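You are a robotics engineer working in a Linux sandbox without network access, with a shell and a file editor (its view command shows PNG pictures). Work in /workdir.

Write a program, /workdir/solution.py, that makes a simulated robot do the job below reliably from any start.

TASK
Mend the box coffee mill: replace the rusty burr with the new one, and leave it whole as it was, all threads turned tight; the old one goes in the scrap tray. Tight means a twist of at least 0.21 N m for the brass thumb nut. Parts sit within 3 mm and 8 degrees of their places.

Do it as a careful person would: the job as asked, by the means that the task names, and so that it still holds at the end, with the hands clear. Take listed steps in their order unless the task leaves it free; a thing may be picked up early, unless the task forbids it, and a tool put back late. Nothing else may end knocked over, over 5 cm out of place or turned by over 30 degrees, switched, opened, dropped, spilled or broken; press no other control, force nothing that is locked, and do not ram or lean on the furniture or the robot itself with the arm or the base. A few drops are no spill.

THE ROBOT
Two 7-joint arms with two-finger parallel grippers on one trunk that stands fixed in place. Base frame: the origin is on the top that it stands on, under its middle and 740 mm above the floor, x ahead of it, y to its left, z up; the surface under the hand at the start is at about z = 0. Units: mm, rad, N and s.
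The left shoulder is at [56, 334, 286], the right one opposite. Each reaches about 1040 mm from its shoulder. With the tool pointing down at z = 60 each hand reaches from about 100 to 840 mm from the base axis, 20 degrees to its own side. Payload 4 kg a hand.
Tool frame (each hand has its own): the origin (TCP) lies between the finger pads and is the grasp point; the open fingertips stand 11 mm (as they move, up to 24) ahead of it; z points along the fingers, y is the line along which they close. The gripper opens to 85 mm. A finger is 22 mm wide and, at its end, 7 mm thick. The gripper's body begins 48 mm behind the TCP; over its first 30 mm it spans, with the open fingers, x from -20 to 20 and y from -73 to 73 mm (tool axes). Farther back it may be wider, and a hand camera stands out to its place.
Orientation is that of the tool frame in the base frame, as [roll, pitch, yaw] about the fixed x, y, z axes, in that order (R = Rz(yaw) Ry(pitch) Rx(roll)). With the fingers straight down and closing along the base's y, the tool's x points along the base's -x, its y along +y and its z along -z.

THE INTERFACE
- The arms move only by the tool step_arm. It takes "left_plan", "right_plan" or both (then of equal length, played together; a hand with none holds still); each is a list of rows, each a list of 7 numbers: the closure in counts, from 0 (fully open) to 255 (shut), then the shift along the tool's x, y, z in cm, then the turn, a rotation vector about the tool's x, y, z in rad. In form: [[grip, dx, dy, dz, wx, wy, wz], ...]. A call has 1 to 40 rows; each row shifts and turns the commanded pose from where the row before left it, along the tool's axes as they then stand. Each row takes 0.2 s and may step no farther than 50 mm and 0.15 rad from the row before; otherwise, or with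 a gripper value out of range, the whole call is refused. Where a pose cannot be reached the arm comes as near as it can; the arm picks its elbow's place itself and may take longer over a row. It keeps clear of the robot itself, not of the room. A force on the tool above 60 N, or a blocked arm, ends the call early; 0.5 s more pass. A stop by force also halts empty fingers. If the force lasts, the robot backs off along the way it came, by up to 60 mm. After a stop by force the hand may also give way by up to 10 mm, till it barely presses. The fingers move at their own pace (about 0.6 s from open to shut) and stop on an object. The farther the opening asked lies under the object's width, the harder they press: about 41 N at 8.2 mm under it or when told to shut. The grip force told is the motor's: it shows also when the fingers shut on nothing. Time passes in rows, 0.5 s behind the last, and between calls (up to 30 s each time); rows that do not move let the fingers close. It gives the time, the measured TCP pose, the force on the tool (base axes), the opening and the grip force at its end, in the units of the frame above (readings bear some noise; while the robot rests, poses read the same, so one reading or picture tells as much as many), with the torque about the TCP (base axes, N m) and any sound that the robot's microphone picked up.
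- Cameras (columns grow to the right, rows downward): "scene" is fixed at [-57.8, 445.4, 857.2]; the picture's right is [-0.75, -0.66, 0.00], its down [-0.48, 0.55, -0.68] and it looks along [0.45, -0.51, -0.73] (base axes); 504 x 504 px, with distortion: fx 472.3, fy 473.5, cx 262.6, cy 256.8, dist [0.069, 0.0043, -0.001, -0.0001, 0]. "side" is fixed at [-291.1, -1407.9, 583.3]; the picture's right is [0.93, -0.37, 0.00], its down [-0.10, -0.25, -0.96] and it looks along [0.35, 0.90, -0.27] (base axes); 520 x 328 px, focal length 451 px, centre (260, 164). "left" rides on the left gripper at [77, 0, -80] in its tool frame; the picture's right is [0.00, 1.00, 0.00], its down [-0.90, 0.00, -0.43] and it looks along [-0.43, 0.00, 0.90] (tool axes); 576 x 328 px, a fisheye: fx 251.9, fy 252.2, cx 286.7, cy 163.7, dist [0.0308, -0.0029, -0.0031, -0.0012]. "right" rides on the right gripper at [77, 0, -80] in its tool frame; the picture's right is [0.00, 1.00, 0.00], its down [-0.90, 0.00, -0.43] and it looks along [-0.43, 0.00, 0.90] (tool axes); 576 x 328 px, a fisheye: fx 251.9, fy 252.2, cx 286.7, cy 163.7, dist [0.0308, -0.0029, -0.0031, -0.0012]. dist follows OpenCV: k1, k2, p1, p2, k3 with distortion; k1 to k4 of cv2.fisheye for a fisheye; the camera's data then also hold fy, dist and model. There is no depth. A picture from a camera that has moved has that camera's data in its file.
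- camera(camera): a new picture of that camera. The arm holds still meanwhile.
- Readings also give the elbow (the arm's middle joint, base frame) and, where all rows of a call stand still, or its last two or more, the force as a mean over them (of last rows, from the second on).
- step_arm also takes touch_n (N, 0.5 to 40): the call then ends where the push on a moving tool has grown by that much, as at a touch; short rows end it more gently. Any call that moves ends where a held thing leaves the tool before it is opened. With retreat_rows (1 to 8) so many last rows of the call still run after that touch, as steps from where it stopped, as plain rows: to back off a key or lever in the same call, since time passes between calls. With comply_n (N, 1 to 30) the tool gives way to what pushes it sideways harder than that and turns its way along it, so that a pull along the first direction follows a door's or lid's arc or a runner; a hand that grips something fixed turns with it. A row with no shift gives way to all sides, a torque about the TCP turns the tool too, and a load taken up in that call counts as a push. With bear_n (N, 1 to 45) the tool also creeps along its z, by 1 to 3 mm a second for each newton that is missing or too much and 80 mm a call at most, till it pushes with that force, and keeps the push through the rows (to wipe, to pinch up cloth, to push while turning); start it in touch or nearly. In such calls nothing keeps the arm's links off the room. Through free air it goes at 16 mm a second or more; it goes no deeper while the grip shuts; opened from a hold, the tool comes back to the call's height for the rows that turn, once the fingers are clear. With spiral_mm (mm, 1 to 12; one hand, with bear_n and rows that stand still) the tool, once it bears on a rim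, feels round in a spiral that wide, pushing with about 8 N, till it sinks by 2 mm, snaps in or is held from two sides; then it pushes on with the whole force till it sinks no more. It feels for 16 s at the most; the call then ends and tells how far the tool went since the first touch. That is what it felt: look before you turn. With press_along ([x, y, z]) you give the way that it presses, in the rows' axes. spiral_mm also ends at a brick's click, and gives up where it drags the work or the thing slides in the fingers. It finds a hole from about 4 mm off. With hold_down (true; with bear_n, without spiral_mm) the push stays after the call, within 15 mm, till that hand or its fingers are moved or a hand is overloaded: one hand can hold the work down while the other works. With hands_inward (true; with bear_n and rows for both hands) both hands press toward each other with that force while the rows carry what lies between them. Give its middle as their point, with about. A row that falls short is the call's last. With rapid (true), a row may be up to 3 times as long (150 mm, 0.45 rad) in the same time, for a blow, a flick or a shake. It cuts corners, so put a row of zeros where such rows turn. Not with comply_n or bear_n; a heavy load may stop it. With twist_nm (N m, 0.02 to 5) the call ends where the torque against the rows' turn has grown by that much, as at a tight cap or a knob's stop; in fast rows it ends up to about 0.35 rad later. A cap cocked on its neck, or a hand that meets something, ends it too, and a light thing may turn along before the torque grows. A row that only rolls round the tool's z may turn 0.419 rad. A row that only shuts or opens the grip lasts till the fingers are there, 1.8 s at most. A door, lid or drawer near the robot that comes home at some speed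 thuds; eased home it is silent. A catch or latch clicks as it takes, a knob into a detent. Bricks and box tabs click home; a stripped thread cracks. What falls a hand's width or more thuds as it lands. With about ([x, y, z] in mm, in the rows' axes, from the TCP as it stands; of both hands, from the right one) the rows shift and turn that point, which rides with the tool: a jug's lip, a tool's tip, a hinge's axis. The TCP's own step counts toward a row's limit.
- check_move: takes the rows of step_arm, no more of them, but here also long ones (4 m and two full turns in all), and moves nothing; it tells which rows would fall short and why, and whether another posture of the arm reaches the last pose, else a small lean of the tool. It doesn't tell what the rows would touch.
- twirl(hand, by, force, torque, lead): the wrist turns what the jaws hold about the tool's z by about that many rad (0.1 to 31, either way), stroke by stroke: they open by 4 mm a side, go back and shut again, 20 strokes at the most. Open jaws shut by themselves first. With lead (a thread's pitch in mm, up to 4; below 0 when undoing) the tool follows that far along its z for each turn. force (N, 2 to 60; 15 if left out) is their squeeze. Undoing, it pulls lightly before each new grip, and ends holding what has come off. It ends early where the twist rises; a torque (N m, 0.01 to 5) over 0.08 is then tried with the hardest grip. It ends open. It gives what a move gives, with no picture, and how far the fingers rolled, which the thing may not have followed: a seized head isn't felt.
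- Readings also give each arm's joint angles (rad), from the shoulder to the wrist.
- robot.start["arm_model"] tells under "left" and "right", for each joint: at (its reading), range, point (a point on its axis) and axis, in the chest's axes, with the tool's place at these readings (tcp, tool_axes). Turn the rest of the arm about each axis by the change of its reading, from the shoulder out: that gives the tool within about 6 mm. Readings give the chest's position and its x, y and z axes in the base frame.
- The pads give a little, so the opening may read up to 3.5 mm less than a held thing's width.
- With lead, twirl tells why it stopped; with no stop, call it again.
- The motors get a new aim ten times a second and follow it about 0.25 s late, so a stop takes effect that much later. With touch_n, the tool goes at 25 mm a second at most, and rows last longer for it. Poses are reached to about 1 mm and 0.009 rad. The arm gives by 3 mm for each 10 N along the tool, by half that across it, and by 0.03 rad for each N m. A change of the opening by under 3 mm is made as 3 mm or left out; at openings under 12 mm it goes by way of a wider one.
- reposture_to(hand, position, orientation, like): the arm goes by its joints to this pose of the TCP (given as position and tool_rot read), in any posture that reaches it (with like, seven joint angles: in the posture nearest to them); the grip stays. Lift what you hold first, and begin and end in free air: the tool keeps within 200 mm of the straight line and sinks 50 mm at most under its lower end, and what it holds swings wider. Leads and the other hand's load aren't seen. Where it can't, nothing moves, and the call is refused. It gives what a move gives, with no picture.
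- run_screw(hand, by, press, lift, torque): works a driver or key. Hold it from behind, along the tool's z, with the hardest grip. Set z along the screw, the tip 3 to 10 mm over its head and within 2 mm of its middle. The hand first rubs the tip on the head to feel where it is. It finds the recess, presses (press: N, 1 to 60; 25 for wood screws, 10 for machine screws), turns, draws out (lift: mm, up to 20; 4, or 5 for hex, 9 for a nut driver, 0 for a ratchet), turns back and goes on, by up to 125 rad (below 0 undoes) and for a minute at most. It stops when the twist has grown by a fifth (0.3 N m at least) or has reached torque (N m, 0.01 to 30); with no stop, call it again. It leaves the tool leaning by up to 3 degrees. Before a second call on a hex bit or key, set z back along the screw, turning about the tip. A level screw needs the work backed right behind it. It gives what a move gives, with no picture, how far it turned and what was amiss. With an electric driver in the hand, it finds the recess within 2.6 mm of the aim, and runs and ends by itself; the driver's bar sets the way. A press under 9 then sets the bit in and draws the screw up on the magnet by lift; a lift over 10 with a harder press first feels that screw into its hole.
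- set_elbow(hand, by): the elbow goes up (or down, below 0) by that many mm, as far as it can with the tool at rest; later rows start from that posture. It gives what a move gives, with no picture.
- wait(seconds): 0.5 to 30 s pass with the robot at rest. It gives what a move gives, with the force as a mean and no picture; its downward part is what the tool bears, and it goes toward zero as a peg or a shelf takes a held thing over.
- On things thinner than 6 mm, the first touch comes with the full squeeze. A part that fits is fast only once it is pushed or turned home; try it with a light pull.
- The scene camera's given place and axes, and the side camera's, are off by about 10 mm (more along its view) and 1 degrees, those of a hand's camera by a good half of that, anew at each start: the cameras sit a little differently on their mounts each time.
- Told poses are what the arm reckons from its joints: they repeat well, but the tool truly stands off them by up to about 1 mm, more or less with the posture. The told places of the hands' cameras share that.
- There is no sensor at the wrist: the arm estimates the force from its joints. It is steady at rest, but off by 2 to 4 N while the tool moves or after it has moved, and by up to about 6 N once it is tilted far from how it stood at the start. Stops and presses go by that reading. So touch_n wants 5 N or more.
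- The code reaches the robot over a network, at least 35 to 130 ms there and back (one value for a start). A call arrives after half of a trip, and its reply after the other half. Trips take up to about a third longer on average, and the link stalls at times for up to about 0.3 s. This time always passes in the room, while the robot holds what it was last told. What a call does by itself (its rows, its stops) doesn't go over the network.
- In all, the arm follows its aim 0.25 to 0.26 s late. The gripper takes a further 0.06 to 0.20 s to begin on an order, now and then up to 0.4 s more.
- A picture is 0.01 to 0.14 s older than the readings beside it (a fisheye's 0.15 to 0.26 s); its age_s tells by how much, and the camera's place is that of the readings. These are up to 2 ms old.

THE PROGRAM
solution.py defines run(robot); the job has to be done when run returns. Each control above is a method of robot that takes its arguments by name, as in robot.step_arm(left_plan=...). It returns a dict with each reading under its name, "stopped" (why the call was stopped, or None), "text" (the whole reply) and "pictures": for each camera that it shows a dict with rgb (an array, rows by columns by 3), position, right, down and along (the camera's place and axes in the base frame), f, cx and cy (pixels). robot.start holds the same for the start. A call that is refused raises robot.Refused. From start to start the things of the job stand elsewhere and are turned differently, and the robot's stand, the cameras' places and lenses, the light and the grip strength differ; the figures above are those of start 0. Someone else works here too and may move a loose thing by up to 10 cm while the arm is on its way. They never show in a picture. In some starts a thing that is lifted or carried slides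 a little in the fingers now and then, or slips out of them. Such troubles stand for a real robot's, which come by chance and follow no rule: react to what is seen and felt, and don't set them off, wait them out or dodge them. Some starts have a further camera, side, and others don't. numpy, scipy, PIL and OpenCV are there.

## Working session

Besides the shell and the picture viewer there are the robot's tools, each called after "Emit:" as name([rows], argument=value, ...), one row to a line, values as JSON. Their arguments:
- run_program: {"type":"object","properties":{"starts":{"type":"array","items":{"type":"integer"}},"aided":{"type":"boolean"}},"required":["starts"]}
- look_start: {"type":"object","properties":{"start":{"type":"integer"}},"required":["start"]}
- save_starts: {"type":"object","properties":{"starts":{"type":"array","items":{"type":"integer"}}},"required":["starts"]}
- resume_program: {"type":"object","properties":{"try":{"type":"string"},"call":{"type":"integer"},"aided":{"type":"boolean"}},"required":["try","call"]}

Start 0 reads:
clock: 0.0
left_position: [451.7, 302.3, 355.0]
left_tool_rot: [3.14, 0.0, 3.141]
left_contact_force: [0.0, 0.0, 0.0]
left_torque: [0.0, 0.0, 0.0]
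left_width: 85.2
left_finger_force: 0.1
left_joint angles: [-0.771, 0.454, -1.309, 1.461, 0.438, 1.557, 2.627]
left_elbow: [181.1, 462.2, 667.1]
right_position: [446.7, -110.0, 317.3]
right_tool_rot: [-3.141, 0.0, 3.141]
right_contact_force: [0.0, 0.0, 0.0]
right_torque: [0.0, 0.0, 0.0]
right_width: 85.2
right_finger_force: 0.2
right_joint angles: [0.124, 0.387, -0.585, 1.41, 0.213, 1.407, 2.431]
right_elbow: [215.0, -317.1, 677.0]
chest position: [0.0, 0.1, 286.1]
chest axes: [[1.0, 0.0, 0.0], [0.0, 1.0, 0.0], [0.0, 0.0, 1.0]]
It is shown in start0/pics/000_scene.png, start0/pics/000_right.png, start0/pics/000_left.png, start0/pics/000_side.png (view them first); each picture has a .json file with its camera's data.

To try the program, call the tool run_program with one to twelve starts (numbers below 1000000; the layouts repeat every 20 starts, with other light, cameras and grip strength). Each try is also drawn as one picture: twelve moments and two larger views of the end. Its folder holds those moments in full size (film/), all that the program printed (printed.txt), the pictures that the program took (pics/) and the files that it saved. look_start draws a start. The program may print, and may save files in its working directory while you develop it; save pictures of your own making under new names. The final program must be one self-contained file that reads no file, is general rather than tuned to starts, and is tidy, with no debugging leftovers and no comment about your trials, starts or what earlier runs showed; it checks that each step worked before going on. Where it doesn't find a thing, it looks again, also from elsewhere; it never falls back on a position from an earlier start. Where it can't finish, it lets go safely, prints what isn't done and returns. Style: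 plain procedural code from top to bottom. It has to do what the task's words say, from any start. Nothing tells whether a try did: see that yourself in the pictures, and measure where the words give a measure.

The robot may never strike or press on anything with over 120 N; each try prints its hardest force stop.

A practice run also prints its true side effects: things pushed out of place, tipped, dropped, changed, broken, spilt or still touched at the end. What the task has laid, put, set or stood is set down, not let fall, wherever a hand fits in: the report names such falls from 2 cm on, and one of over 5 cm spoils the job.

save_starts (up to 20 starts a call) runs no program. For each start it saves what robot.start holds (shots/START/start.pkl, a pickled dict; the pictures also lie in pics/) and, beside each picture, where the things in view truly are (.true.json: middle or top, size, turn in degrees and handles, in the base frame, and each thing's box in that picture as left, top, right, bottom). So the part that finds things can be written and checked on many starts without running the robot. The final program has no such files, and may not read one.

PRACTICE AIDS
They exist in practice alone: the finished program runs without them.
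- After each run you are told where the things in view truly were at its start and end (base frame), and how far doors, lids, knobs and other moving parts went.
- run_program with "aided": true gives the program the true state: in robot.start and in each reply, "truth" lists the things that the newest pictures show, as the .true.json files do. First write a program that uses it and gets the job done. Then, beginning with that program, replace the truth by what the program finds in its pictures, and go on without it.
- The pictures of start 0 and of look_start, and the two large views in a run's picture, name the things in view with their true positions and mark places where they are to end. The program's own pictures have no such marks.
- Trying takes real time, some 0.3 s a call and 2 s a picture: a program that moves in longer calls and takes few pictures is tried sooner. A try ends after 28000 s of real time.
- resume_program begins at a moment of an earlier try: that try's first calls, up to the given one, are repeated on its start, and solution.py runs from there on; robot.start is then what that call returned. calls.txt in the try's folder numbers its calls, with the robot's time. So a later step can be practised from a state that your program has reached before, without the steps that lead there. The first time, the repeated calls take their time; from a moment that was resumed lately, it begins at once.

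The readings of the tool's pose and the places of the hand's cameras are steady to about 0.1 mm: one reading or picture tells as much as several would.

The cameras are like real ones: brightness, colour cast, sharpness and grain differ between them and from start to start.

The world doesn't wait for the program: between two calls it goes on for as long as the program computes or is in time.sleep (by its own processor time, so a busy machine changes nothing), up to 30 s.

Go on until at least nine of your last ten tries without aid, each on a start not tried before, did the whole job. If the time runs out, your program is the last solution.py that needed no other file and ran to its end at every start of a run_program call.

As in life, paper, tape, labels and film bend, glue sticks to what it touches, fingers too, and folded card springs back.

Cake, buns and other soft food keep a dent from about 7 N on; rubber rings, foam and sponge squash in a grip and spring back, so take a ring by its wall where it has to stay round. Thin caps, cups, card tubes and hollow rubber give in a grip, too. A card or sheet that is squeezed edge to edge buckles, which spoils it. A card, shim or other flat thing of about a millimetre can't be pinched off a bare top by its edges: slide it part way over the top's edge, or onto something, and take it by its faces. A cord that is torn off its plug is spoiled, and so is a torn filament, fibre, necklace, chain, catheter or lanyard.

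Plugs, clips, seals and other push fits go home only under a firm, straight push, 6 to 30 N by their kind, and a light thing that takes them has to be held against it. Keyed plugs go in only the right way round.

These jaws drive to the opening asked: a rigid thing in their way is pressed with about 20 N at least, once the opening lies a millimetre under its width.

```bash
cd /workdir; ls -laR . | head -50; cat start0/pics/*.json; nproc; free -g; python3 -c "import cv2, scipy, numpy; print(cv2.__version__, scipy.__version__, numpy.__version__)"; pip list 2>/dev/null
```

```text
.:
total 16
drwxr-xr-x  4 agent agent 4096 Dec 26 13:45 .
drwxr-xr-x 22 root  root  4096 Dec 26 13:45 ..
drwxr-xr-x  2 agent agent 4096 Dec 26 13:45 pics
drwxr-xr-x  3 agent agent 4096 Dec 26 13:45 start0

./pics:
total 8
drwxr-xr-x 2 agent agent 4096 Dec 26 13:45 .
drwxr-xr-x 4 agent agent 4096 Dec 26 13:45 ..

./start0:
total 12
drwxr-xr-x 3 agent agent 4096 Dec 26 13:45 .
drwxr-xr-x 4 agent agent 4096 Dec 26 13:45 ..
drwxr-xr-x 2 agent agent 4096 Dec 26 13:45 pics

./start0/pics:
total 1184
drwxr-xr-x 2 agent agent   4096 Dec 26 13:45 .
drwxr-xr-x 3 agent agent   4096 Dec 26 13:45 ..
-rw-r--r-- 1 agent agent    268 Jan  1  1970 000_left.json
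-rw-r--r-- 1 agent agent 261780 Jan  1  1970 000_left.png
-rw-r--r-- 1 agent agent    269 Jan  1  1970 000_right.json
-rw-r--r-- 1 agent agent 265590 Jan  1  1970 000_right.png
-rw-r--r-- 1 agent agent    271 Jan  1  1970 000_scene.json
-rw-r--r-- 1 agent agent 357503 Jan  1  1970 000_scene.png
-rw-r--r-- 1 agent agent    198 Jan  1  1970 000_side.json
-rw-r--r-- 1 agent agent 296461 Jan  1  1970 000_side.png
{"position": [374.8, 302.8, 435.1], "right": [0.0008, 1.0, 0.0022], "down": [0.9023, -0.0016, 0.431], "along": [0.431, 0.0016, -0.9023], "f": 251.9, "cx": 286.7, "cy": 163.7, "fy": 252.2, "dist": [0.0308, -0.0029, -0.0031, -0.0012], "model": "fisheye", "age_s": 0.235}{"position": [370.0, -109.6, 397.3], "right": [-0.0, 1.0, 0.0016], "down": [0.9021, -0.0006, 0.4317], "along": [0.4317, 0.0014, -0.9021], "f": 251.9, "cx": 286.7, "cy": 163.7, "fy": 252.2, "dist": [0.0308, -0.0029, -0.0031, -0.0012], "model": "fisheye", "age_s": 0.237}{"position": [-57.8, 445.4, 857.2], "right": [-0.7503, -0.6611, 0.0], "down": [-0.4846, 0.55, -0.6802], "along": [0.4497, -0.5103, -0.7331], "f": 472.3, "cx": 262.6, "cy": 256.8, "fy": 473.5, "dist": [0.069, 0.0043, -0.001, -0.0001, 0], "model": "radial", "age_s": 0.044}{"position": [-291.1, -1407.9, 583.3], "right": [0.9307, -0.3658, 0.0], "down": [-0.0991, -0.2521, -0.9626], "along": [0.3521, 0.8959, -0.2709], "f": 450.6, "cx": 260.0, "cy": 164.0, "age_s": 0.101}2
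               total        used        free      shared  buff/cache   available
Mem:               3           0           3           0           0           3
Swap:              0           0           0
4.12.0 1.16.1 2.3.5
```

View /workdir/start0/pics/000_scene.png

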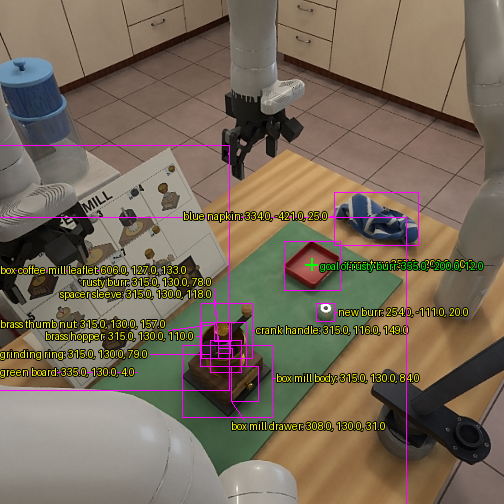

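View /workdir/start0/pics/000_right.png

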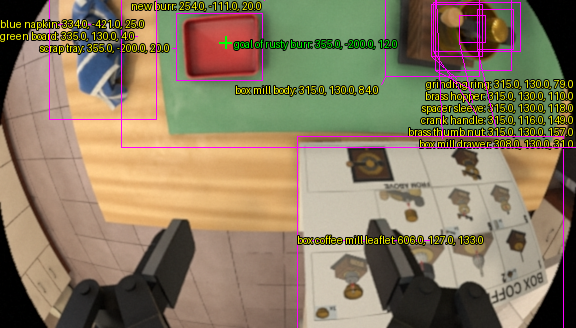

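View /workdir/start0/pics/000_left.png

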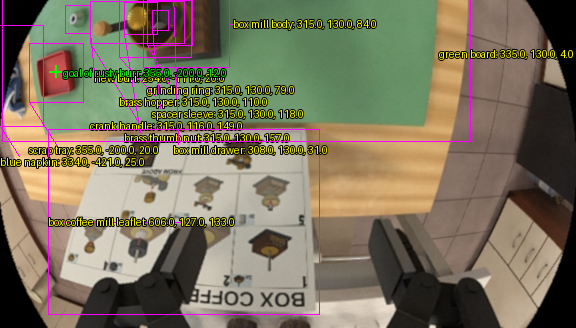

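View /workdir/start0/pics/000_side.png

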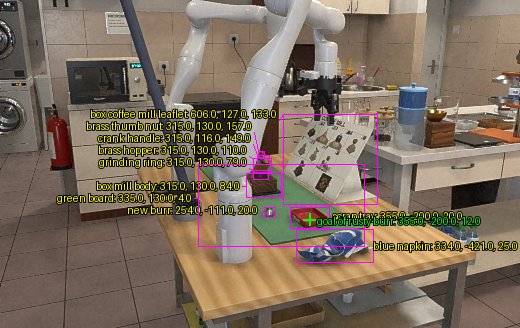

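Emit:
save_starts(starts=[0,1,2,3,4,5,6,7,8,9,10,11,12,13,14,15,16,17,18,19])

```text
shots/0: start.pkl, pics/000_scene.true.json, pics/000_right.true.json, pics/000_left.true.json, pics/000_side.true.json
shots/1: start.pkl, pics/000_scene.true.json, pics/000_right.true.json, pics/000_left.true.json, pics/000_side.true.json
shots/2: start.pkl, pics/000_scene.true.json, pics/000_right.true.json, pics/000_left.true.json, pics/000_side.true.json
shots/3: start.pkl, pics/000_scene.true.json, pics/000_right.true.json, pics/000_left.true.json, pics/000_side.true.json
shots/4: start.pkl, pics/000_scene.true.json, pics/000_right.true.json, pics/000_left.true.json, pics/000_side.true.json
shots/5: start.pkl, pics/000_scene.true.json, pics/000_right.true.json, pics/000_left.true.json, pics/000_side.true.json
shots/6: start.pkl, pics/000_scene.true.json, pics/000_right.true.json, pics/000_left.true.json, pics/000_side.true.json
shots/7: start.pkl, pics/000_scene.true.json, pics/000_right.true.json, pics/000_left.true.json, pics/000_side.true.json
shots/8: start.pkl, pics/000_scene.true.json, pics/000_right.true.json, pics/000_left.true.json, pics/000_side.true.json
shots/9: start.pkl, pics/000_scene.true.json, pics/000_right.true.json, pics/000_left.true.json, pics/000_side.true.json
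shots/10: start.pkl, pics/000_scene.true.json, pics/000_right.true.json, pics/000_left.true.json, pics/000_side.true.json
shots/11: start.pkl, pics/000_scene.true.json, pics/000_right.true.json, pics/000_left.true.json, pics/000_side.true.json
shots/12: start.pkl, pics/000_scene.true.json, pics/000_right.true.json, pics/000_left.true.json, pics/000_side.true.json
shots/13: start.pkl, pics/000_scene.true.json, pics/000_right.true.json, pics/000_left.true.json, pics/000_side.true.json
shots/14: start.pkl, pics/000_scene.true.json, pics/000_right.true.json, pics/000_left.true.json, pics/000_side.true.json
shots/15: start.pkl, pics/000_scene.true.json, pics/000_right.true.json, pics/000_left.true.json, pics/000_side.true.json
shots/16: start.pkl, pics/000_scene.true.json, pics/000_right.true.json, pics/000_left.true.json, pics/000_side.true.json
shots/17: start.pkl, pics/000_scene.true.json, pics/000_right.true.json, pics/000_left.true.json, pics/000_side.true.json
shots/18: start.pkl, pics/000_scene.true.json, pics/000_right.true.json, pics/000_left.true.json, pics/000_side.true.json
shots/19: start.pkl, pics/000_scene.true.json, pics/000_right.true.json, pics/000_left.true.json, pics/000_side.true.json
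```

```bash
cd /workdir; ls -R shots/0; cat shots/0/pics/000_scene.true.json; echo; python3 -c "
import pickle
s=pickle.load(open('shots/0/start.pkl','rb'))
for k,v in s.items():
    if k=='pictures':
        for c,p in v.items(): print(c,{a:(b if a!='rgb' else b.shape) for a,b in p.items()})
    else: print(k,v)
"
```

```text
shots/0:
pics
start.pkl

shots/0/pics:
000_left.json
000_left.png
000_left.true.json
000_right.json
000_right.png
000_right.true.json
000_scene.json
000_scene.png
000_scene.true.json
000_side.json
000_side.png
000_side.true.json
{"time_s": 0.0, "things": [{"name": "new burr", "centre": [254.0, -111.0, 20.0], "size": [37.0, 37.0, 24.0], "yaw": -8.0, "tilt": 0, "foot_top_z": [8.0, 32.0], "box": [316, 303, 334, 321]}, {"name": "grinding ring", "centre": [315.0, 130.0, 79.0], "size": [56.0, 56.0, 26.0], "yaw": -90.0, "tilt": 0, "foot_top_z": [66.0, 92.0], "box": [210, 340, 241, 372]}, {"name": "brass hopper", "centre": [315.0, 130.0, 110.0], "size": [80.0, 80.0, 36.0], "yaw": -90.0, "tilt": 0, "foot_top_z": [92.0, 128.0], "box": [200, 322, 246, 366]}, {"name": "spacer sleeve", "centre": [315.0, 130.0, 118.0], "size": [20.0, 20.0, 32.0], "yaw": -90.0, "tilt": 0, "foot_top_z": [102.0, 134.0], "box": [218, 341, 230, 353]}, {"name": "crank handle", "centre": [315.0, 116.0, 149.0], "size": [119.0, 24.0, 30.0], "yaw": -90.0, "tilt": 0, "foot_top_z": [134.0, 164.0], "box": [201, 303, 252, 358]}, {"name": "brass thumb nut", "centre": [315.0, 130.0, 157.0], "size": [28.0, 28.0, 18.0], "yaw": -90.0, "tilt": 0, "foot_top_z": [148.0, 166.0], "box": [214, 322, 231, 341]}, {"name": "rusty burr", "centre": [315.0, 130.0, 78.0], "size": [37.0, 37.0, 24.0], "yaw": -90.0, "tilt": 0, "foot_top_z": [66.0, 90.0], "box": [218, 348, 232, 358]}, {"name": "scrap tray inside",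 "top": [355.0, -200.0, 12.0], "size": [104.0, 84.0], "yaw": -90.0}, {"name": "scrap tray", "centre": [355.0, -200.0, 20.0], "size": [110.0, 90.0, 24.0], "yaw": -90.0, "tilt": 0, "foot_top_z": [8.0, 32.0], "box": [284, 241, 340, 290]}, {"name": "box coffee mill leaflet", "centre": [606.0, 127.0, 133.0], "size": [420.0, 193.0, 265.0], "yaw": -89.0, "tilt": 0, "foot_top_z": [0.0, 265.0], "box": [-2, 145, 229, 390]}, {"name": "box mill body", "centre": [315.0, 130.0, 84.0], "size": [124.0, 124.0, 152.0], "yaw": -90.0, "tilt": 0, "foot_top_z": [8.0, 160.0], "box": [182, 345, 272, 417]}, {"name": "box mill drawer", "centre": [308.0, 130.0, 31.0], "handles": [[254.0, 130.0, 36.0]], "moves": "slides", "axis": [-1.0, 0.0, 0.0], "now": 0.0, "shut_open": [0.0, 60.0], "box": [231, 366, 258, 401]}, {"name": "green board", "centre": [335.0, 130.0, 4.0], "size": [880.0, 320.0, 8.0], "yaw": -90.0, "tilt": 0, "foot_top_z": [0.0, 8.0], "box": [-6, 217, 406, 525]}, {"name": "blue napkin", "centre": [334.0, -421.0, 25.0], "corners": [[423.0, -388.0, 5.0], [214.0, -402.0, 30.0], [240.0, -464.0, 39.0], [444.0, -429.0, 1.0]], "top_z": 70.0, "own_corners": [[350.0, -389.0, 1.0], [444.0, -429.0, 1.0], [366.0, -370.0, 36.0], [214.0, -402.0, 30.0]], "lies_open": 0.18, "box": [334, 192, 418, 245]}]}
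stopped None
text clock: 0.0
left_position: [451.7, 302.3, 355.0]
left_tool_rot: [3.14, 0.0, 3.141]
left_contact_force: [0.0, 0.0, 0.0]
left_torque: [0.0, 0.0, 0.0]
left_width: 85.2
left_finger_force: 0.1
left_joint angles: [-0.771, 0.454, -1.309, 1.461, 0.438, 1.557, 2.627]
left_elbow: [181.1, 462.2, 667.1]
right_position: [446.7, -110.0, 317.3]
right_tool_rot: [-3.141, 0.0, 3.141]
right_contact_force: [0.0, 0.0, 0.0]
right_torque: [0.0, 0.0, 0.0]
right_width: 85.2
right_finger_force: 0.2
right_joint angles: [0.124, 0.387, -0.585, 1.41, 0.213, 1.407, 2.431]
right_elbow: [215.0, -317.1, 677.0]
chest position: [0.0, 0.1, 286.1]
chest axes: [[1.0, 0.0, 0.0], [0.0, 1.0, 0.0], [0.0, 0.0, 1.0]]
clock 0.0
left_position [451.7, 302.3, 355.0]
left_tool_rot [3.14, 0.0, 3.141]
left_contact_force [0.0, 0.0, 0.0]
left_torque [0.0, 0.0, 0.0]
left_width 85.2
left_finger_force 0.1
left_joint angles [-0.771, 0.454, -1.309, 1.461, 0.438, 1.557, 2.627]
left_elbow [181.1, 462.2, 667.1]
right_position [446.7, -110.0, 317.3]
right_tool_rot [-3.141, 0.0, 3.141]
right_contact_force [0.0, 0.0, 0.0]
right_torque [0.0, 0.0, 0.0]
right_width 85.2
right_finger_force 0.2
right_joint angles [0.124, 0.387, -0.585, 1.41, 0.213, 1.407, 2.431]
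right_elbow [215.0, -317.1, 677.0]
chest position [0.0, 0.1, 286.1]
chest axes [[1.0, 0.0, 0.0], [0.0, 1.0, 0.0], [0.0, 0.0, 1.0]]
scene {'position': array([-57.8, 445.4, 857.2]), 'right': array([-0.7503, -0.6611,  0.    ]), 'down': array([-0.4846,  0.55  , -0.6802]), 'along': array([ 0.4497, -0.5103, -0.7331]), 'f': 472.3, 'cx': 262.6, 'cy': 256.8, 'fy': 473.5, 'dist': array([ 0.069 ,  0.0043, -0.001 , -0.0001,  0.    ]), 'model': 'radial', 'age_s': 0.044, 'rgb': (504, 504, 3)}
right {'position': array([ 370. , -109.6,  397.3]), 'right': array([-0.    ,  1.    ,  0.0016]), 'down': array([ 9.021e-01, -6.000e-04,  4.317e-01]), 'along': array([ 0.4317,  0.0014, -0.9021]), 'f': 251.9, 'cx': 286.7, 'cy': 163.7, 'fy': 252.2, 'dist': array([ 0.0308, -0.0029, -0.0031, -0.0012]), 'model': 'fisheye', 'age_s': 0.237, 'rgb': (328, 576, 3)}
left {'position': array([374.8, 302.8, 435.1]), 'right': array([8.0e-04, 1.0e+00, 2.2e-03]), 'down': array([ 0.9023, -0.0016,  0.431 ]), 'along': array([ 0.431 ,  0.0016, -0.9023]), 'f': 251.9, 'cx': 286.7, 'cy': 163.7, 'fy': 252.2, 'dist': array([ 0.0308, -0.0029, -0.0031, -0.0012]), 'model': 'fisheye', 'age_s': 0.235, 'rgb': (328, 576, 3)}
side {'position': array([ -291.1, -1407.9,   583.3]), 'right': array([ 0.9307, -0.3658,  0.    ]), 'down': array([-0.0991, -0.2521, -0.9626]), 'along': array([ 0.3521,  0.8959, -0.2709]), 'f': 450.6, 'cx': 260.0, 'cy': 164.0, 'age_s': 0.101, 'rgb': (328, 520, 3)}
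arm_model {'left': {'at': [-0.77196, 0.45448, -1.30865, 1.46154, 0.43843, 1.55666, 2.6262], 'range': [[-3.05433, 3.05433], [-2.19911, 2.19911], [-3.05433, 3.05433], [0.03491, 2.53073], [-3.05433, 3.05433], [-2.04204, 2.04204], [-3.05433, 3.05433]], 'point': [[60.0, 330.0, -128.3], [56.3, 333.9, 0.0], [118.0, 402.8, 189.1], [181.4, 462.2, 380.8], [359.8, 354.4, 380.3], [451.9, 302.0, 378.7], [451.7, 302.0, 211.2]], 'axis': [[0.0, 0.0, -1.0], [-0.6975, 0.7166, 0.0], [0.3146, 0.3062, 0.8985], [0.441, 0.791, -0.424], [0.8698, -0.4931, -0.0152], [0.4932, 0.8699, 0.0006], [-0.0006, 0.001, -1.0]], 'slides': [False, False, False, False, False, False, False], 'tcp': [451.6, 302.2, 69.2], 'tool_axes': [[-1.0, 0.0004, 0.0006], [0.0004, 1.0, 0.001], [-0.0006, 0.001, -1.0]]}, 'right': {'at': [0.12409, 0.38746, -0.58538, 1.41075, 0.21363, 1.40621, 2.43212], 'range': [[-3.05433, 3.05433], [-2.19911, 2.19911], [-3.05433, 3.05433], [0.03491, 2.53073], [-3.05433, 3.05433], [-2.04204, 2.04204], [-3.05433, 3.05433]], 'point': [[60.0, -330.0, -128.3], [60.7, -335.3, 0.0], [140.3, -331.8, 194.8], [215.3, -317.1, 390.9], [367.3, -178.2, 358.2], [446.5, -109.9, 340.9], [446.5, -109.8, 173.5]], 'axis': [[0.0, 0.0, 1.0], [-0.1238, 0.9923, 0.0], [-0.3749, -0.0468, -0.9259], [-0.6109, 0.7637, 0.2087], [-0.7482, -0.6431, 0.1633], [-0.6519, 0.7583, -0.0004], [-0.0007, -0.0001, 1.0]], 'slides': [False, False, False, False, False, False, False], 'tcp': [446.6, -109.8, 31.4], 'tool_axes': [[-1.0, -0.0006, -0.0007], [-0.0006, 1.0, 0.0001], [0.0007, 0.0001, -1.0]]}}
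```

```bash
cd /workdir; cat > tab.py <<'E'
import json,pickle,os
for i in range(20):
    s=pickle.load(open(f'shots/{i}/start.pkl','rb'))
    d={}
    for c in s['pictures']:
        for t in json.load(open(f'shots/{i}/pics/000_{c}.true.json'))['things']: d[t['name']]=t
    print('==',i,s['left_position'],s['right_position'],s['chest position'],list(s['pictures']), s['pictures']['scene']['position'], s['pictures']['scene']['rgb'].shape,s['pictures']['left']['rgb'].shape,s['pictures']['left']['f'])
    for n,t in d.items():
        print('   ',n,t.get('centre',t.get('top')),t.get('size'),t.get('yaw'),t.get('axis',''))
E
python3 tab.py | head -120
python3 -c "
from PIL import Image
import pickle
W=Image.new('RGB',(504*4,504*2))
for k in range(3):
  W=Image.new('RGB',(504*4,504*2))
  for i in range(8):
    if k*8+i<20:
      s=pickle.load(open(f'shots/{k*8+i}/start.pkl','rb'))
      W.paste(Image.fromarray(s['pictures']['scene']['rgb']),((i%4)*504,(i//4)*504))
  W.save(f'/tmp/sc{k}.png')
"
```

```text
== 0 [451.7, 302.3, 355.0] [446.7, -110.0, 317.3] [0.0, 0.1, 286.1] ['scene', 'right', 'left', 'side'] [-57.8 445.4 857.2] (504, 504, 3) (328, 576, 3) 251.9
    new burr [254.0, -111.0, 20.0] [37.0, 37.0, 24.0] -8.0 
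    grinding ring [315.0, 130.0, 79.0] [56.0, 56.0, 26.0] -90.0 
    brass hopper [315.0, 130.0, 110.0] [80.0, 80.0, 36.0] -90.0 
    spacer sleeve [315.0, 130.0, 118.0] [20.0, 20.0, 32.0] -90.0 
    crank handle [315.0, 116.0, 149.0] [119.0, 24.0, 30.0] -90.0 
    brass thumb nut [315.0, 130.0, 157.0] [28.0, 28.0, 18.0] -90.0 
    rusty burr [315.0, 130.0, 78.0] [37.0, 37.0, 24.0] -90.0 
    scrap tray inside [355.0, -200.0, 12.0] [104.0, 84.0] -90.0 
    scrap tray [355.0, -200.0, 20.0] [110.0, 90.0, 24.0] -90.0 
    box coffee mill leaflet [606.0, 127.0, 133.0] [420.0, 193.0, 265.0] -89.0 
    box mill body [315.0, 130.0, 84.0] [124.0, 124.0, 152.0] -90.0 
    box mill drawer [308.0, 130.0, 31.0] None None [-1.0, 0.0, 0.0]
    green board [335.0, 130.0, 4.0] [880.0, 320.0, 8.0] -90.0 
    blue napkin [334.0, -421.0, 25.0] None None 
== 1 [452.3, 429.6, 351.1] [373.7, -45.3, 325.4] [0.0, -0.1, 285.8] ['scene', 'right', 'left', 'side'] [-139.3 -358.3  841. ] (504, 504, 3) (328, 576, 3) 251.9
    new burr [208.0, -63.0, 20.0] [37.0, 37.0, 24.0] 28.0 
    grinding ring [265.0, 180.0, 79.0] [56.0, 56.0, 26.0] -90.0 
    brass hopper [265.0, 180.0, 110.0] [80.0, 80.0, 36.0] -90.0 
    spacer sleeve [265.0, 180.0, 118.0] [20.0, 20.0, 32.0] -90.0 
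    crank handle [265.0, 166.0, 149.0] [119.0, 24.0, 30.0] -90.0 
    brass thumb nut [265.0, 180.0, 157.0] [28.0, 28.0, 18.0] -90.0 
    scrap tray inside [305.0, -150.0, 12.0] [104.0, 84.0] -90.0 
    scrap tray [305.0, -150.0, 20.0] [110.0, 90.0, 24.0] -90.0 
    box coffee mill leaflet [559.0, 199.0, 133.0] [420.0, 193.0, 265.0] -90.0 
    box mill body [265.0, 180.0, 84.0] [124.0, 124.0, 152.0] -90.0 
    box mill drawer [258.0, 180.0, 31.0] None None [-1.0, 0.0, 0.0]
    green board [285.0, 180.0, 4.0] [880.0, 320.0, 8.0] -90.0 
    instant coffee jar lid [870.0, 370.0, 256.0] [84.0, 84.0, 29.0] 180.0 
== 2 [328.4, 183.4, 396.4] [369.7, -69.9, 351.5] [-0.1, -0.1, 285.6] ['scene', 'right', 'left', 'side'] [ 43.3 662.8 686.3] (504, 504, 3) (328, 576, 3) 251.9
    new burr [269.0, 14.0, 20.0] [37.0, 37.0, 24.0] 86.0 
    grinding ring [315.0, 130.0, 79.0] [56.0, 56.0, 26.0] -90.0 
    brass hopper [315.0, 130.0, 110.0] [80.0, 80.0, 36.0] -90.0 
    spacer sleeve [315.0, 130.0, 118.0] [20.0, 20.0, 32.0] -90.0 
    crank handle [315.0, 116.0, 149.0] [119.0, 24.0, 30.0] -90.0 
    brass thumb nut [315.0, 130.0, 157.0] [28.0, 28.0, 18.0] -90.0 
    scrap tray inside [273.0, -176.0, 12.0] [104.0, 84.0] -171.0 
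    box mill body [315.0, 130.0, 84.0] [124.0, 124.0, 152.0] -90.0 
    scrap tray [273.0, -176.0, 20.0] [110.0, 90.0, 24.0] -171.0 
    box mill drawer [308.0, 130.0, 31.0] None None [-1.0, 0.0, 0.0]
    green board [335.0, 130.0, 4.0] [880.0, 320.0, 8.0] -90.0 
    box coffee mill leaflet [610.0, 118.0, 133.0] [420.0, 193.0, 265.0] -90.0 
== 3 [411.1, 488.5, 331.0] [374.7, 39.4, 329.9] [0.1, 0.0, 285.8] ['scene', 'right', 'left', 'side'] [ -51.6 -376.6  797.3] (504, 504, 3) (328, 576, 3) 251.9
    new burr [204.0, 53.0, 20.0] [37.0, 37.0, 24.0] -123.0 
    grinding ring [265.0, 180.0, 79.0] [56.0, 56.0, 26.0] -90.0 
    brass hopper [265.0, 180.0, 110.0] [80.0, 80.0, 36.0] -90.0 
    spacer sleeve [265.0, 180.0, 118.0] [20.0, 20.0, 32.0] -90.0 
    crank handle [265.0, 166.0, 149.0] [119.0, 24.0, 30.0] -90.0 
    brass thumb nut [265.0, 180.0, 157.0] [28.0, 28.0, 18.0] -90.0 
    scrap tray inside [227.0, -93.0, 12.0] [104.0, 84.0] 70.0 
    box coffee mill leaflet [554.0, 159.0, 133.0] [420.0, 193.0, 265.0] -91.0 
    box mill body [265.0, 180.0, 84.0] [124.0, 124.0, 152.0] -90.0 
    box mill drawer [258.0, 180.0, 31.0] None None [-1.0, 0.0, 0.0]
    green board [285.0, 180.0, 4.0] [880.0, 320.0, 8.0] -90.0 
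    scrap tray [227.0, -93.0, 20.0] [110.0, 90.0, 24.0] 70.0 
== 4 [452.7, 479.1, 314.9] [375.1, 30.0, 285.2] [0.0, 0.0, 285.7] ['scene', 'right', 'left', 'side'] [-137.6 -281.   851.7] (504, 504, 3) (328, 576, 3) 251.9
    new burr [210.0, 97.0, 20.0] [37.0, 37.0, 24.0] -49.0 
    grinding ring [265.0, 230.0, 79.0] [56.0, 56.0, 26.0] -90.0 
    brass hopper [265.0, 230.0, 110.0] [80.0, 80.0, 36.0] -90.0 
    spacer sleeve [265.0, 230.0, 118.0] [20.0, 20.0, 32.0] -90.0 
    crank handle [265.0, 216.0, 149.0] [119.0, 24.0, 30.0] -90.0 
    brass thumb nut [265.0, 230.0, 157.0] [28.0, 28.0, 18.0] -90.0 
    scrap tray inside [305.0, -100.0, 12.0] [104.0, 84.0] -90.0 
    scrap tray [305.0, -100.0, 20.0] [110.0, 90.0, 24.0] -90.0 
    box coffee mill leaflet [550.0, 230.0, 133.0] [420.0, 193.0, 265.0] -90.0 
    box mill body [265.0, 230.0, 84.0] [124.0, 124.0, 152.0] -90.0 
    box mill drawer [258.0, 230.0, 31.0] None None [-1.0, 0.0, 0.0]
    green board [285.0, 230.0, 4.0] [880.0, 320.0, 8.0] -90.0 
    instant coffee jar lid [870.0, 420.0, 256.0] [84.0, 84.0, 29.0] 180.0 
    instant coffee jar [870.0, 420.0, 190.0] [80.0, 76.0, 100.0] 180.0 
    blue napkin [284.0, -321.0, 25.0] None None 
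== 5 [417.3, 193.0, 374.0] [367.7, -79.5, 347.5] [0.1, -0.1, 285.8] ['scene', 'right', 'left', 'side'] [ -79.1 -358.3  892.4] (504, 504, 3) (328, 576, 3) 251.9
    new burr [255.0, -85.0, 20.0] [37.0, 37.0, 24.0] -90.0 
    grinding ring [315.0, 130.0, 79.0] [56.0, 56.0, 26.0] -90.0 
    brass hopper [315.0, 130.0, 110.0] [80.0, 80.0, 36.0] -90.0 
    spacer sleeve [315.0, 130.0, 118.0] [20.0, 20.0, 32.0] -90.0 
    crank handle [315.0, 116.0, 149.0] [119.0, 24.0, 30.0] -90.0 
    brass thumb nut [315.0, 130.0, 157.0] [28.0, 28.0, 18.0] -90.0 
    scrap tray inside [355.0, -200.0, 12.0] [104.0, 84.0] -90.0 
    box coffee mill leaflet [600.0, 130.0, 133.0] [420.0, 193.0, 265.0] -90.0 
    scrap tray [355.0, -200.0, 20.0] [110.0, 90.0, 24.0] -90.0 
    box mill body [315.0, 130.0, 84.0] [124.0, 124.0, 152.0] -90.0 
    box mill drawer [308.0, 130.0, 31.0] None None [-1.0, 0.0, 0.0]
    green board [335.0, 130.0, 4.0] [880.0, 320.0, 8.0] -90.0 
== 6 [350.5, 297.6, 410.8] [372.9, -48.5, 340.8] [-0.0, 0.1, 285.8] ['scene', 'right', 'left', 'side'] [-405.3 -500.  1078.1] (504, 504, 3) (328, 576, 3) 251.9
    new burr [206.0, -70.0, 20.0] [37.0, 37.0, 24.0] 160.0 
    grinding ring [265.0, 180.0, 79.0] [56.0, 56.0, 26.0] -90.0 
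    brass hopper [265.0, 180.0, 110.0] [80.0, 80.0, 36.0] -90.0 
    spacer sleeve [265.0, 180.0, 118.0] [20.0, 20.0, 32.0] -90.0 
    crank handle [265.0, 166.0, 149.0] [119.0, 24.0, 30.0] -90.0 
    brass thumb nut [265.0, 180.0, 157.0] [28.0, 28.0, 18.0] -90.0 
    scrap tray inside [305.0, -150.0, 12.0] [104.0, 84.0] -90.0 
    scrap tray [305.0, -150.0, 20.0] [110.0, 90.0, 24.0] -90.0 
    box coffee mill leaflet [558.0, 231.0, 133.0] [420.0, 193.0, 265.0] -90.0 
    box mill body [265.0, 180.0, 84.0] [124.0, 124.0, 152.0] -90.0 
    box mill drawer [258.0, 180.0, 31.0] None None [-1.0, 0.0, 0.0]
    green board [285.0, 180.0, 4.0] [880.0, 320.0, 8.0] -90.0 
== 7 [361.4, 104.4, 399.5] [418.1, -191.7, 346.8] [-0.0, -0.1, 286.0] ['scene', 'right', 'left', 'side'] [975.3 462.6 929.7] (504, 504, 3) (328, 576, 3) 251.9
    new burr [213.0, -226.0, 20.0] [37.0, 37.0, 24.0] -136.0 
    grinding ring [265.0, 80.0, 79.0] [56.0, 56.0, 26.0] -90.0 
    brass hopper [265.0, 80.0, 110.0] [80.0, 80.0, 36.0] -90.0 
    spacer sleeve [265.0, 80.0, 118.0] [20.0, 20.0, 32.0] -90.0 
    crank handle [265.0, 66.0, 149.0] [119.0, 24.0, 30.0] -90.0 
    brass thumb nut [265.0, 80.0, 157.0] [28.0, 28.0, 18.0] -90.0 
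    scrap tray inside [305.0, -250.0, 12.0] [104.0, 84.0] -90.0 
    scrap tray [305.0, -250.0, 20.0] [110.0, 90.0, 24.0] -90.0 
    box coffee mill leaflet [557.0, 22.0, 133.0] [420.0, 193.0, 265.0] -90.0 
    box mill body [265.0, 80.0, 84.0] [124.0, 124.0, 152.0] -90.0 
    box mill drawer [258.0, 80.0, 31.0] None None [-1.0, 0.0, 0.0]
    green board [285.0, 80.0, 4.0] [880.0, 320.0, 8.0] -90.0 
    blue napkin [284.0, -471.0, 25.0] None None 
== 8 [512.6, 385.0, 329.8] [372.7, -50.6, 342.1] [0.1, -0.0, 285.7] ['scene', 'right', 'left', 'side'] [ -85.5 -226.6  881.9] (504, 504, 3) (328, 576, 3) 251.9
    new burr [253.0, 19.0, 20.0] [37.0, 37.0, 24.0] -29.0 
    grinding ring [315.0, 130.0, 79.0] [56.0, 56.0, 26.0] -90.0 
    brass hopper [315.0, 130.0, 110.0] [80.0, 80.0, 36.0] -90.0 
    spacer sleeve [315.0, 130.0, 118.0] [20.0, 20.0, 32.0] -90.0 
    crank handle [315.0, 116.0, 149.0] [119.0, 24.0, 30.0] -90.0 
    brass thumb nut [315.0, 130.0, 157.0] [28.0, 28.0, 18.0] -90.0 
    rusty burr [315.0, 130.0, 78.0] [37.0, 37.0, 24.0] -90.0 
    scrap tray inside [317.0, -91.0, 12.0] [104.0, 84.0] 28.0 Exception ignored on flushing sys.stdout:
BrokenPipeError: [Errno 32] Broken pipe
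```

View /tmp/sc0.png

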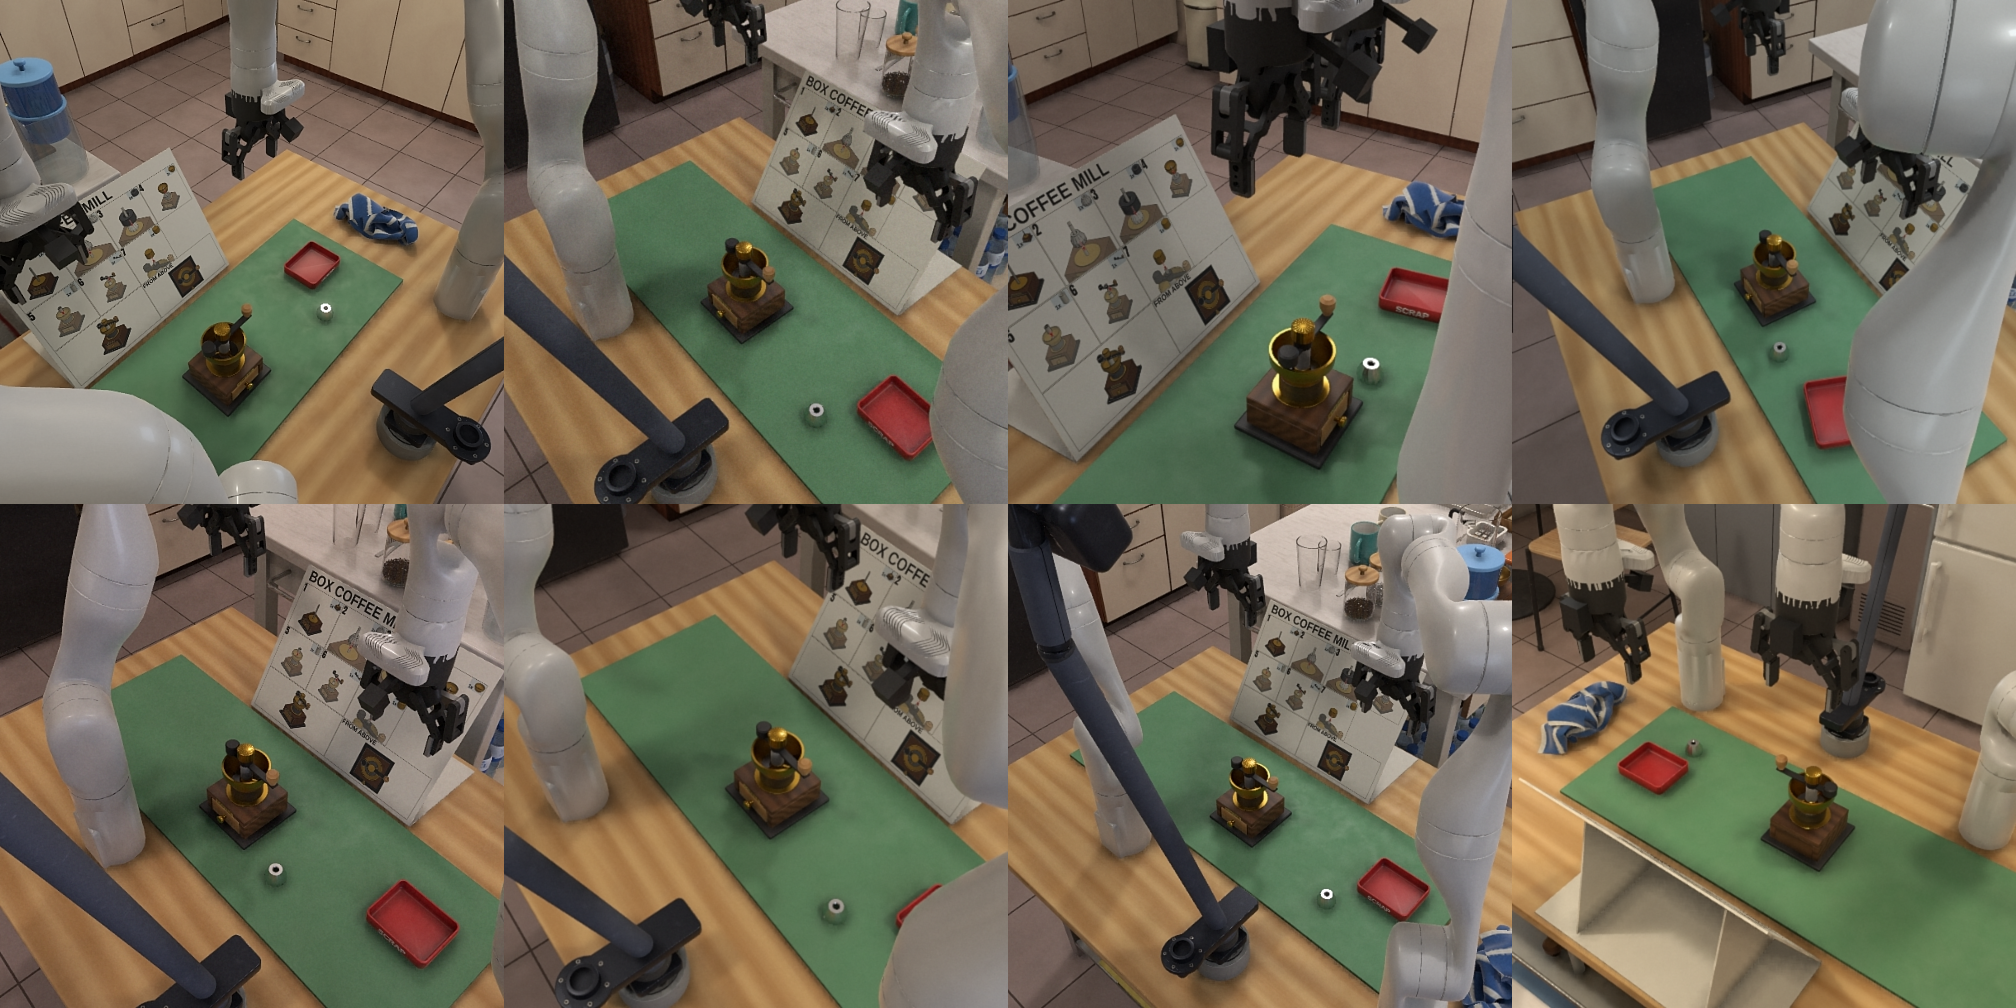

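```bash
cd /workdir; cat > tab.py <<'E'
import json,pickle,os
for i in range(20):
    s=pickle.load(open(f'shots/{i}/start.pkl','rb'))
    d={}
    for c in s['pictures']:
        for t in json.load(open(f'shots/{i}/pics/000_{c}.true.json'))['things']: d[t['name']]=t
    f=lambda n:(d[n]['centre'][:2],d[n].get('yaw')) if n in d else None
    print(i,'L',[round(x) for x in s['left_position']],'R',[round(x) for x in s['right_position']],len(s['pictures']),'mill',f('box mill body'),'crank',f('crank handle'),'new',f('new burr'),'tray',f('scrap tray'),'leaf',f('box coffee mill leaflet'), [n for n in d if n not in ('new burr','grinding ring','brass hopper','spacer sleeve','crank handle','brass thumb nut','rusty burr','scrap tray inside','scrap tray','box coffee mill leaflet','box mill body','box mill drawer','green board') and 'jar' not in n], s['left_tool_rot'],s['right_tool_rot'])
E
python3 tab.py
cat > solution.py <<'E'
import numpy as np
from scipy.spatial.transform import Rotation as Rot
from PIL import Image

def pose(r,h):
    return np.array(r[h+'_position'],float), Rot.from_euler('xyz',r[h+'_tool_rot']).as_matrix()

def run(robot):
    st={'r':robot.start}
    def go(h,p,R,g=0):
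        for it in range(2):
            p0,R0=pose(st['r'],h)
            d=np.array(p,float)-p0; rv=Rot.from_matrix(R0.T@R).as_rotvec()
            n=int(max(1,np.ceil(np.linalg.norm(d)/40),np.ceil(np.linalg.norm(rv)/0.13)))
            rows=[];Rc=R0
            for i in range(n):
                rows.append([g]+list(Rc.T@d/n/10)+list(rv/n)); Rc=Rc@Rot.from_rotvec(rv/n).as_matrix()
            st['r']=robot.step_arm(**{h+'_plan':rows})
        print(st['r']['text'])
    def ori(yaw,tilt=0):
        return Rot.from_euler('z',yaw).as_matrix()@np.diag([-1.,1,-1])@Rot.from_euler('y',tilt).as_matrix()
    def shot(c,n):
        r=robot.camera(camera=c); Image.fromarray(r['pictures'][c]['rgb']).save(n+'.png')
    go('left',[451,400,355],ori(0))
    # leaflet
    go('right',[440,-10,330],ori(0))
    go('right',[450,30,300],ori(0,-0.4)); shot('right','leaf0')
    go('right',[490,30,200],ori(0,-0.6)); shot('right','leaf1')
    go('right',[490,30,300],ori(0,-0.6))
    go('right',[490,130,300],ori(0,-0.6)); shot('right','leaf2')
    go('right',[500,130,230],ori(0,-0.6)); shot('right','leaf3')
    go('right',[500,220,230],ori(0,-0.6)); shot('right','leaf4')
    go('right',[450,130,300],ori(0))
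    go('right',[315,130,260],ori(0)); shot('right','m0')
    go('right',[315,130,200],ori(0)); shot('right','m1')
    go('right',[390,130,220],ori(0,0.44)); shot('right','m2')
    go('right',[254,-111,220],ori(0)); 
    go('right',[254,-111,60],ori(0)); shot('right','b0')
    go('right',[290,-111,80],ori(0,0.44)); shot('right','b1')
E
```

```text
0 L [452, 302, 355] R [447, -110, 317] 4 mill ([315.0, 130.0], -90.0) crank ([315.0, 116.0], -90.0) new ([254.0, -111.0], -8.0) tray ([355.0, -200.0], -90.0) leaf ([606.0, 127.0], -89.0) ['blue napkin'] [3.14, 0.0, 3.141] [-3.141, 0.0, 3.141]
1 L [452, 430, 351] R [374, -45, 325] 4 mill ([265.0, 180.0], -90.0) crank ([265.0, 166.0], -90.0) new ([208.0, -63.0], 28.0) tray ([305.0, -150.0], -90.0) leaf ([559.0, 199.0], -90.0) [] [3.142, 0.0, -3.141] [-3.142, 0.0, 3.142]
2 L [328, 183, 396] R [370, -70, 352] 4 mill ([315.0, 130.0], -90.0) crank ([315.0, 116.0], -90.0) new ([269.0, 14.0], 86.0) tray ([273.0, -176.0], -171.0) leaf ([610.0, 118.0], -90.0) [] [-3.141, 0.0, 3.141] [3.14, 0.0, 3.14]
3 L [411, 488, 331] R [375, 39, 330] 4 mill ([265.0, 180.0], -90.0) crank ([265.0, 166.0], -90.0) new ([204.0, 53.0], -123.0) tray ([227.0, -93.0], 70.0) leaf ([554.0, 159.0], -91.0) [] [-3.142, 0.0, 3.141] [3.138, 0.0, 3.14]
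4 L [453, 479, 315] R [375, 30, 285] 4 mill ([265.0, 230.0], -90.0) crank ([265.0, 216.0], -90.0) new ([210.0, 97.0], -49.0) tray ([305.0, -100.0], -90.0) leaf ([550.0, 230.0], -90.0) ['blue napkin'] [-3.141, 0.002, 3.14] [3.142, 0.0, -3.142]
5 L [417, 193, 374] R [368, -80, 348] 4 mill ([315.0, 130.0], -90.0) crank ([315.0, 116.0], -90.0) new ([255.0, -85.0], -90.0) tray ([355.0, -200.0], -90.0) leaf ([600.0, 130.0], -90.0) [] [-3.142, 0.0, 3.141] [-3.138, 0.002, -3.14]
6 L [350, 298, 411] R [373, -48, 341] 4 mill ([265.0, 180.0], -90.0) crank ([265.0, 166.0], -90.0) new ([206.0, -70.0], 160.0) tray ([305.0, -150.0], -90.0) leaf ([558.0, 231.0], -90.0) [] [3.14, 0.0, 3.142] [-3.142, 0.0, -3.141]
7 L [361, 104, 400] R [418, -192, 347] 4 mill ([265.0, 80.0], -90.0) crank ([265.0, 66.0], -90.0) new ([213.0, -226.0], -136.0) tray ([305.0, -250.0], -90.0) leaf ([557.0, 22.0], -90.0) ['blue napkin'] [3.142, 0.0, -3.141] [3.142, 0.0, 3.142]
8 L [513, 385, 330] R [373, -51, 342] 4 mill ([315.0, 130.0], -90.0) crank ([315.0, 116.0], -90.0) new ([253.0, 19.0], -29.0) tray ([317.0, -91.0], 28.0) leaf ([600.0, 130.0], -90.0) [] [-3.141, -0.002, -3.142] [3.141, 0.0, 3.141]
9 L [429, 413, 322] R [376, -21, 382] 4 mill ([265.0, 180.0], -90.0) crank ([265.0, 166.0], -90.0) new ([191.0, 29.0], -14.0) tray ([305.0, -150.0], -90.0) leaf ([557.0, 175.0], -88.0) [] [3.141, 0.0, 3.142] [-3.142, 0.0, 3.142]
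10 L [476, 408, 319] R [374, -42, 395] 4 mill ([265.0, 130.0], -90.0) crank ([265.0, 116.0], -90.0) new ([195.0, -30.0], 23.0) tray ([227.0, -138.0], -95.0) leaf ([550.0, 130.0], -90.0) ['frappe glass'] [-3.141, 0.0, 3.141] [-3.141, 0.002, -3.14]
11 L [367, 85, 357] R [507, -433, 325] 4 mill ([265.0, 30.0], -90.0) crank ([265.0, 16.0], -90.0) new ([202.0, -157.0], -64.0) tray None leaf ([559.0, 50.0], -90.0) ['blue napkin'] [3.141, 0.0, -3.141] [-3.141, 0.001, -3.142]
12 L [418, 505, 390] R [376, -16, 396] 4 mill ([265.0, 230.0], -90.0) crank ([265.0, 216.0], -90.0) new ([183.0, -49.0], -168.0) tray ([305.0, -100.0], -90.0) leaf ([562.0, 213.0], -91.0) [] [3.141, -0.002, -3.141] [3.142, 0.0, 3.141]
13 L [401, 225, 361] R [368, -78, 369] 4 mill ([265.0, 130.0], -90.0) crank ([265.0, 116.0], -90.0) new ([195.0, -47.0], -174.0) tray ([305.0, -200.0], -90.0) leaf ([550.0, 130.0], -90.0) [] [3.141, 0.0, -3.141] [-3.142, -0.002, -3.14]
14 L [370, 272, 393] R [373, -44, 341] 4 mill ([265.0, 180.0], -90.0) crank ([265.0, 166.0], -90.0) new ([202.0, -86.0], -19.0) tray ([305.0, -150.0], -90.0) leaf ([556.0, 177.0], -89.0) [] [-3.142, 0.0, -3.141] [3.142, 0.002, 3.136]
15 L [380, 499, 414] R [374, 40, 319] 4 mill ([315.0, 230.0], -90.0) crank ([315.0, 216.0], -90.0) new ([237.0, 59.0], -39.0) tray ([350.0, -16.0], -145.0) leaf ([600.0, 230.0], -90.0) [] [-3.141, 0.0, 3.14] [-3.141, 0.0, -3.141]
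16 L [411, 471, 342] R [375, 33, 285] 4 mill ([265.0, 230.0], -90.0) crank ([265.0, 216.0], -90.0) new ([215.0, 103.0], 62.0) tray ([305.0, -100.0], -90.0) leaf ([558.0, 231.0], -88.0) ['blue napkin'] [3.142, 0.002, -3.14] [-3.14, 0.0, -3.14]
17 L [426, 172, 305] R [414, -201, 340] 4 mill ([315.0, 80.0], -90.0) crank ([315.0, 66.0], -90.0) new ([265.0, -178.0], 34.0) tray ([355.0, -250.0], -90.0) leaf ([612.0, 115.0], -90.0) ['blue napkin'] [-3.142, 0.0, -3.142] [3.14, 0.0, -3.142]
18 L [408, 212, 348] R [361, -107, 402] 4 mill ([315.0, 130.0], -90.0) crank ([315.0, 116.0], -90.0) new ([243.0, -157.0], 136.0) tray ([355.0, -200.0], -90.0) leaf ([608.0, 146.0], -91.0) [] [-3.141, 0.0, 3.14] [-3.141, 0.0, -3.141]
19 L [363, 98, 340] R [318, -202, 402] 4 mill ([315.0, 30.0], -90.0) crank ([315.0, 16.0], -90.0) new ([237.0, -236.0], 17.0) tray ([355.0, -300.0], -90.0) leaf ([609.0, 65.0], -88.0) [] [-3.14, -0.002, -3.142] [-3.14, 0.002, -3.138]
```

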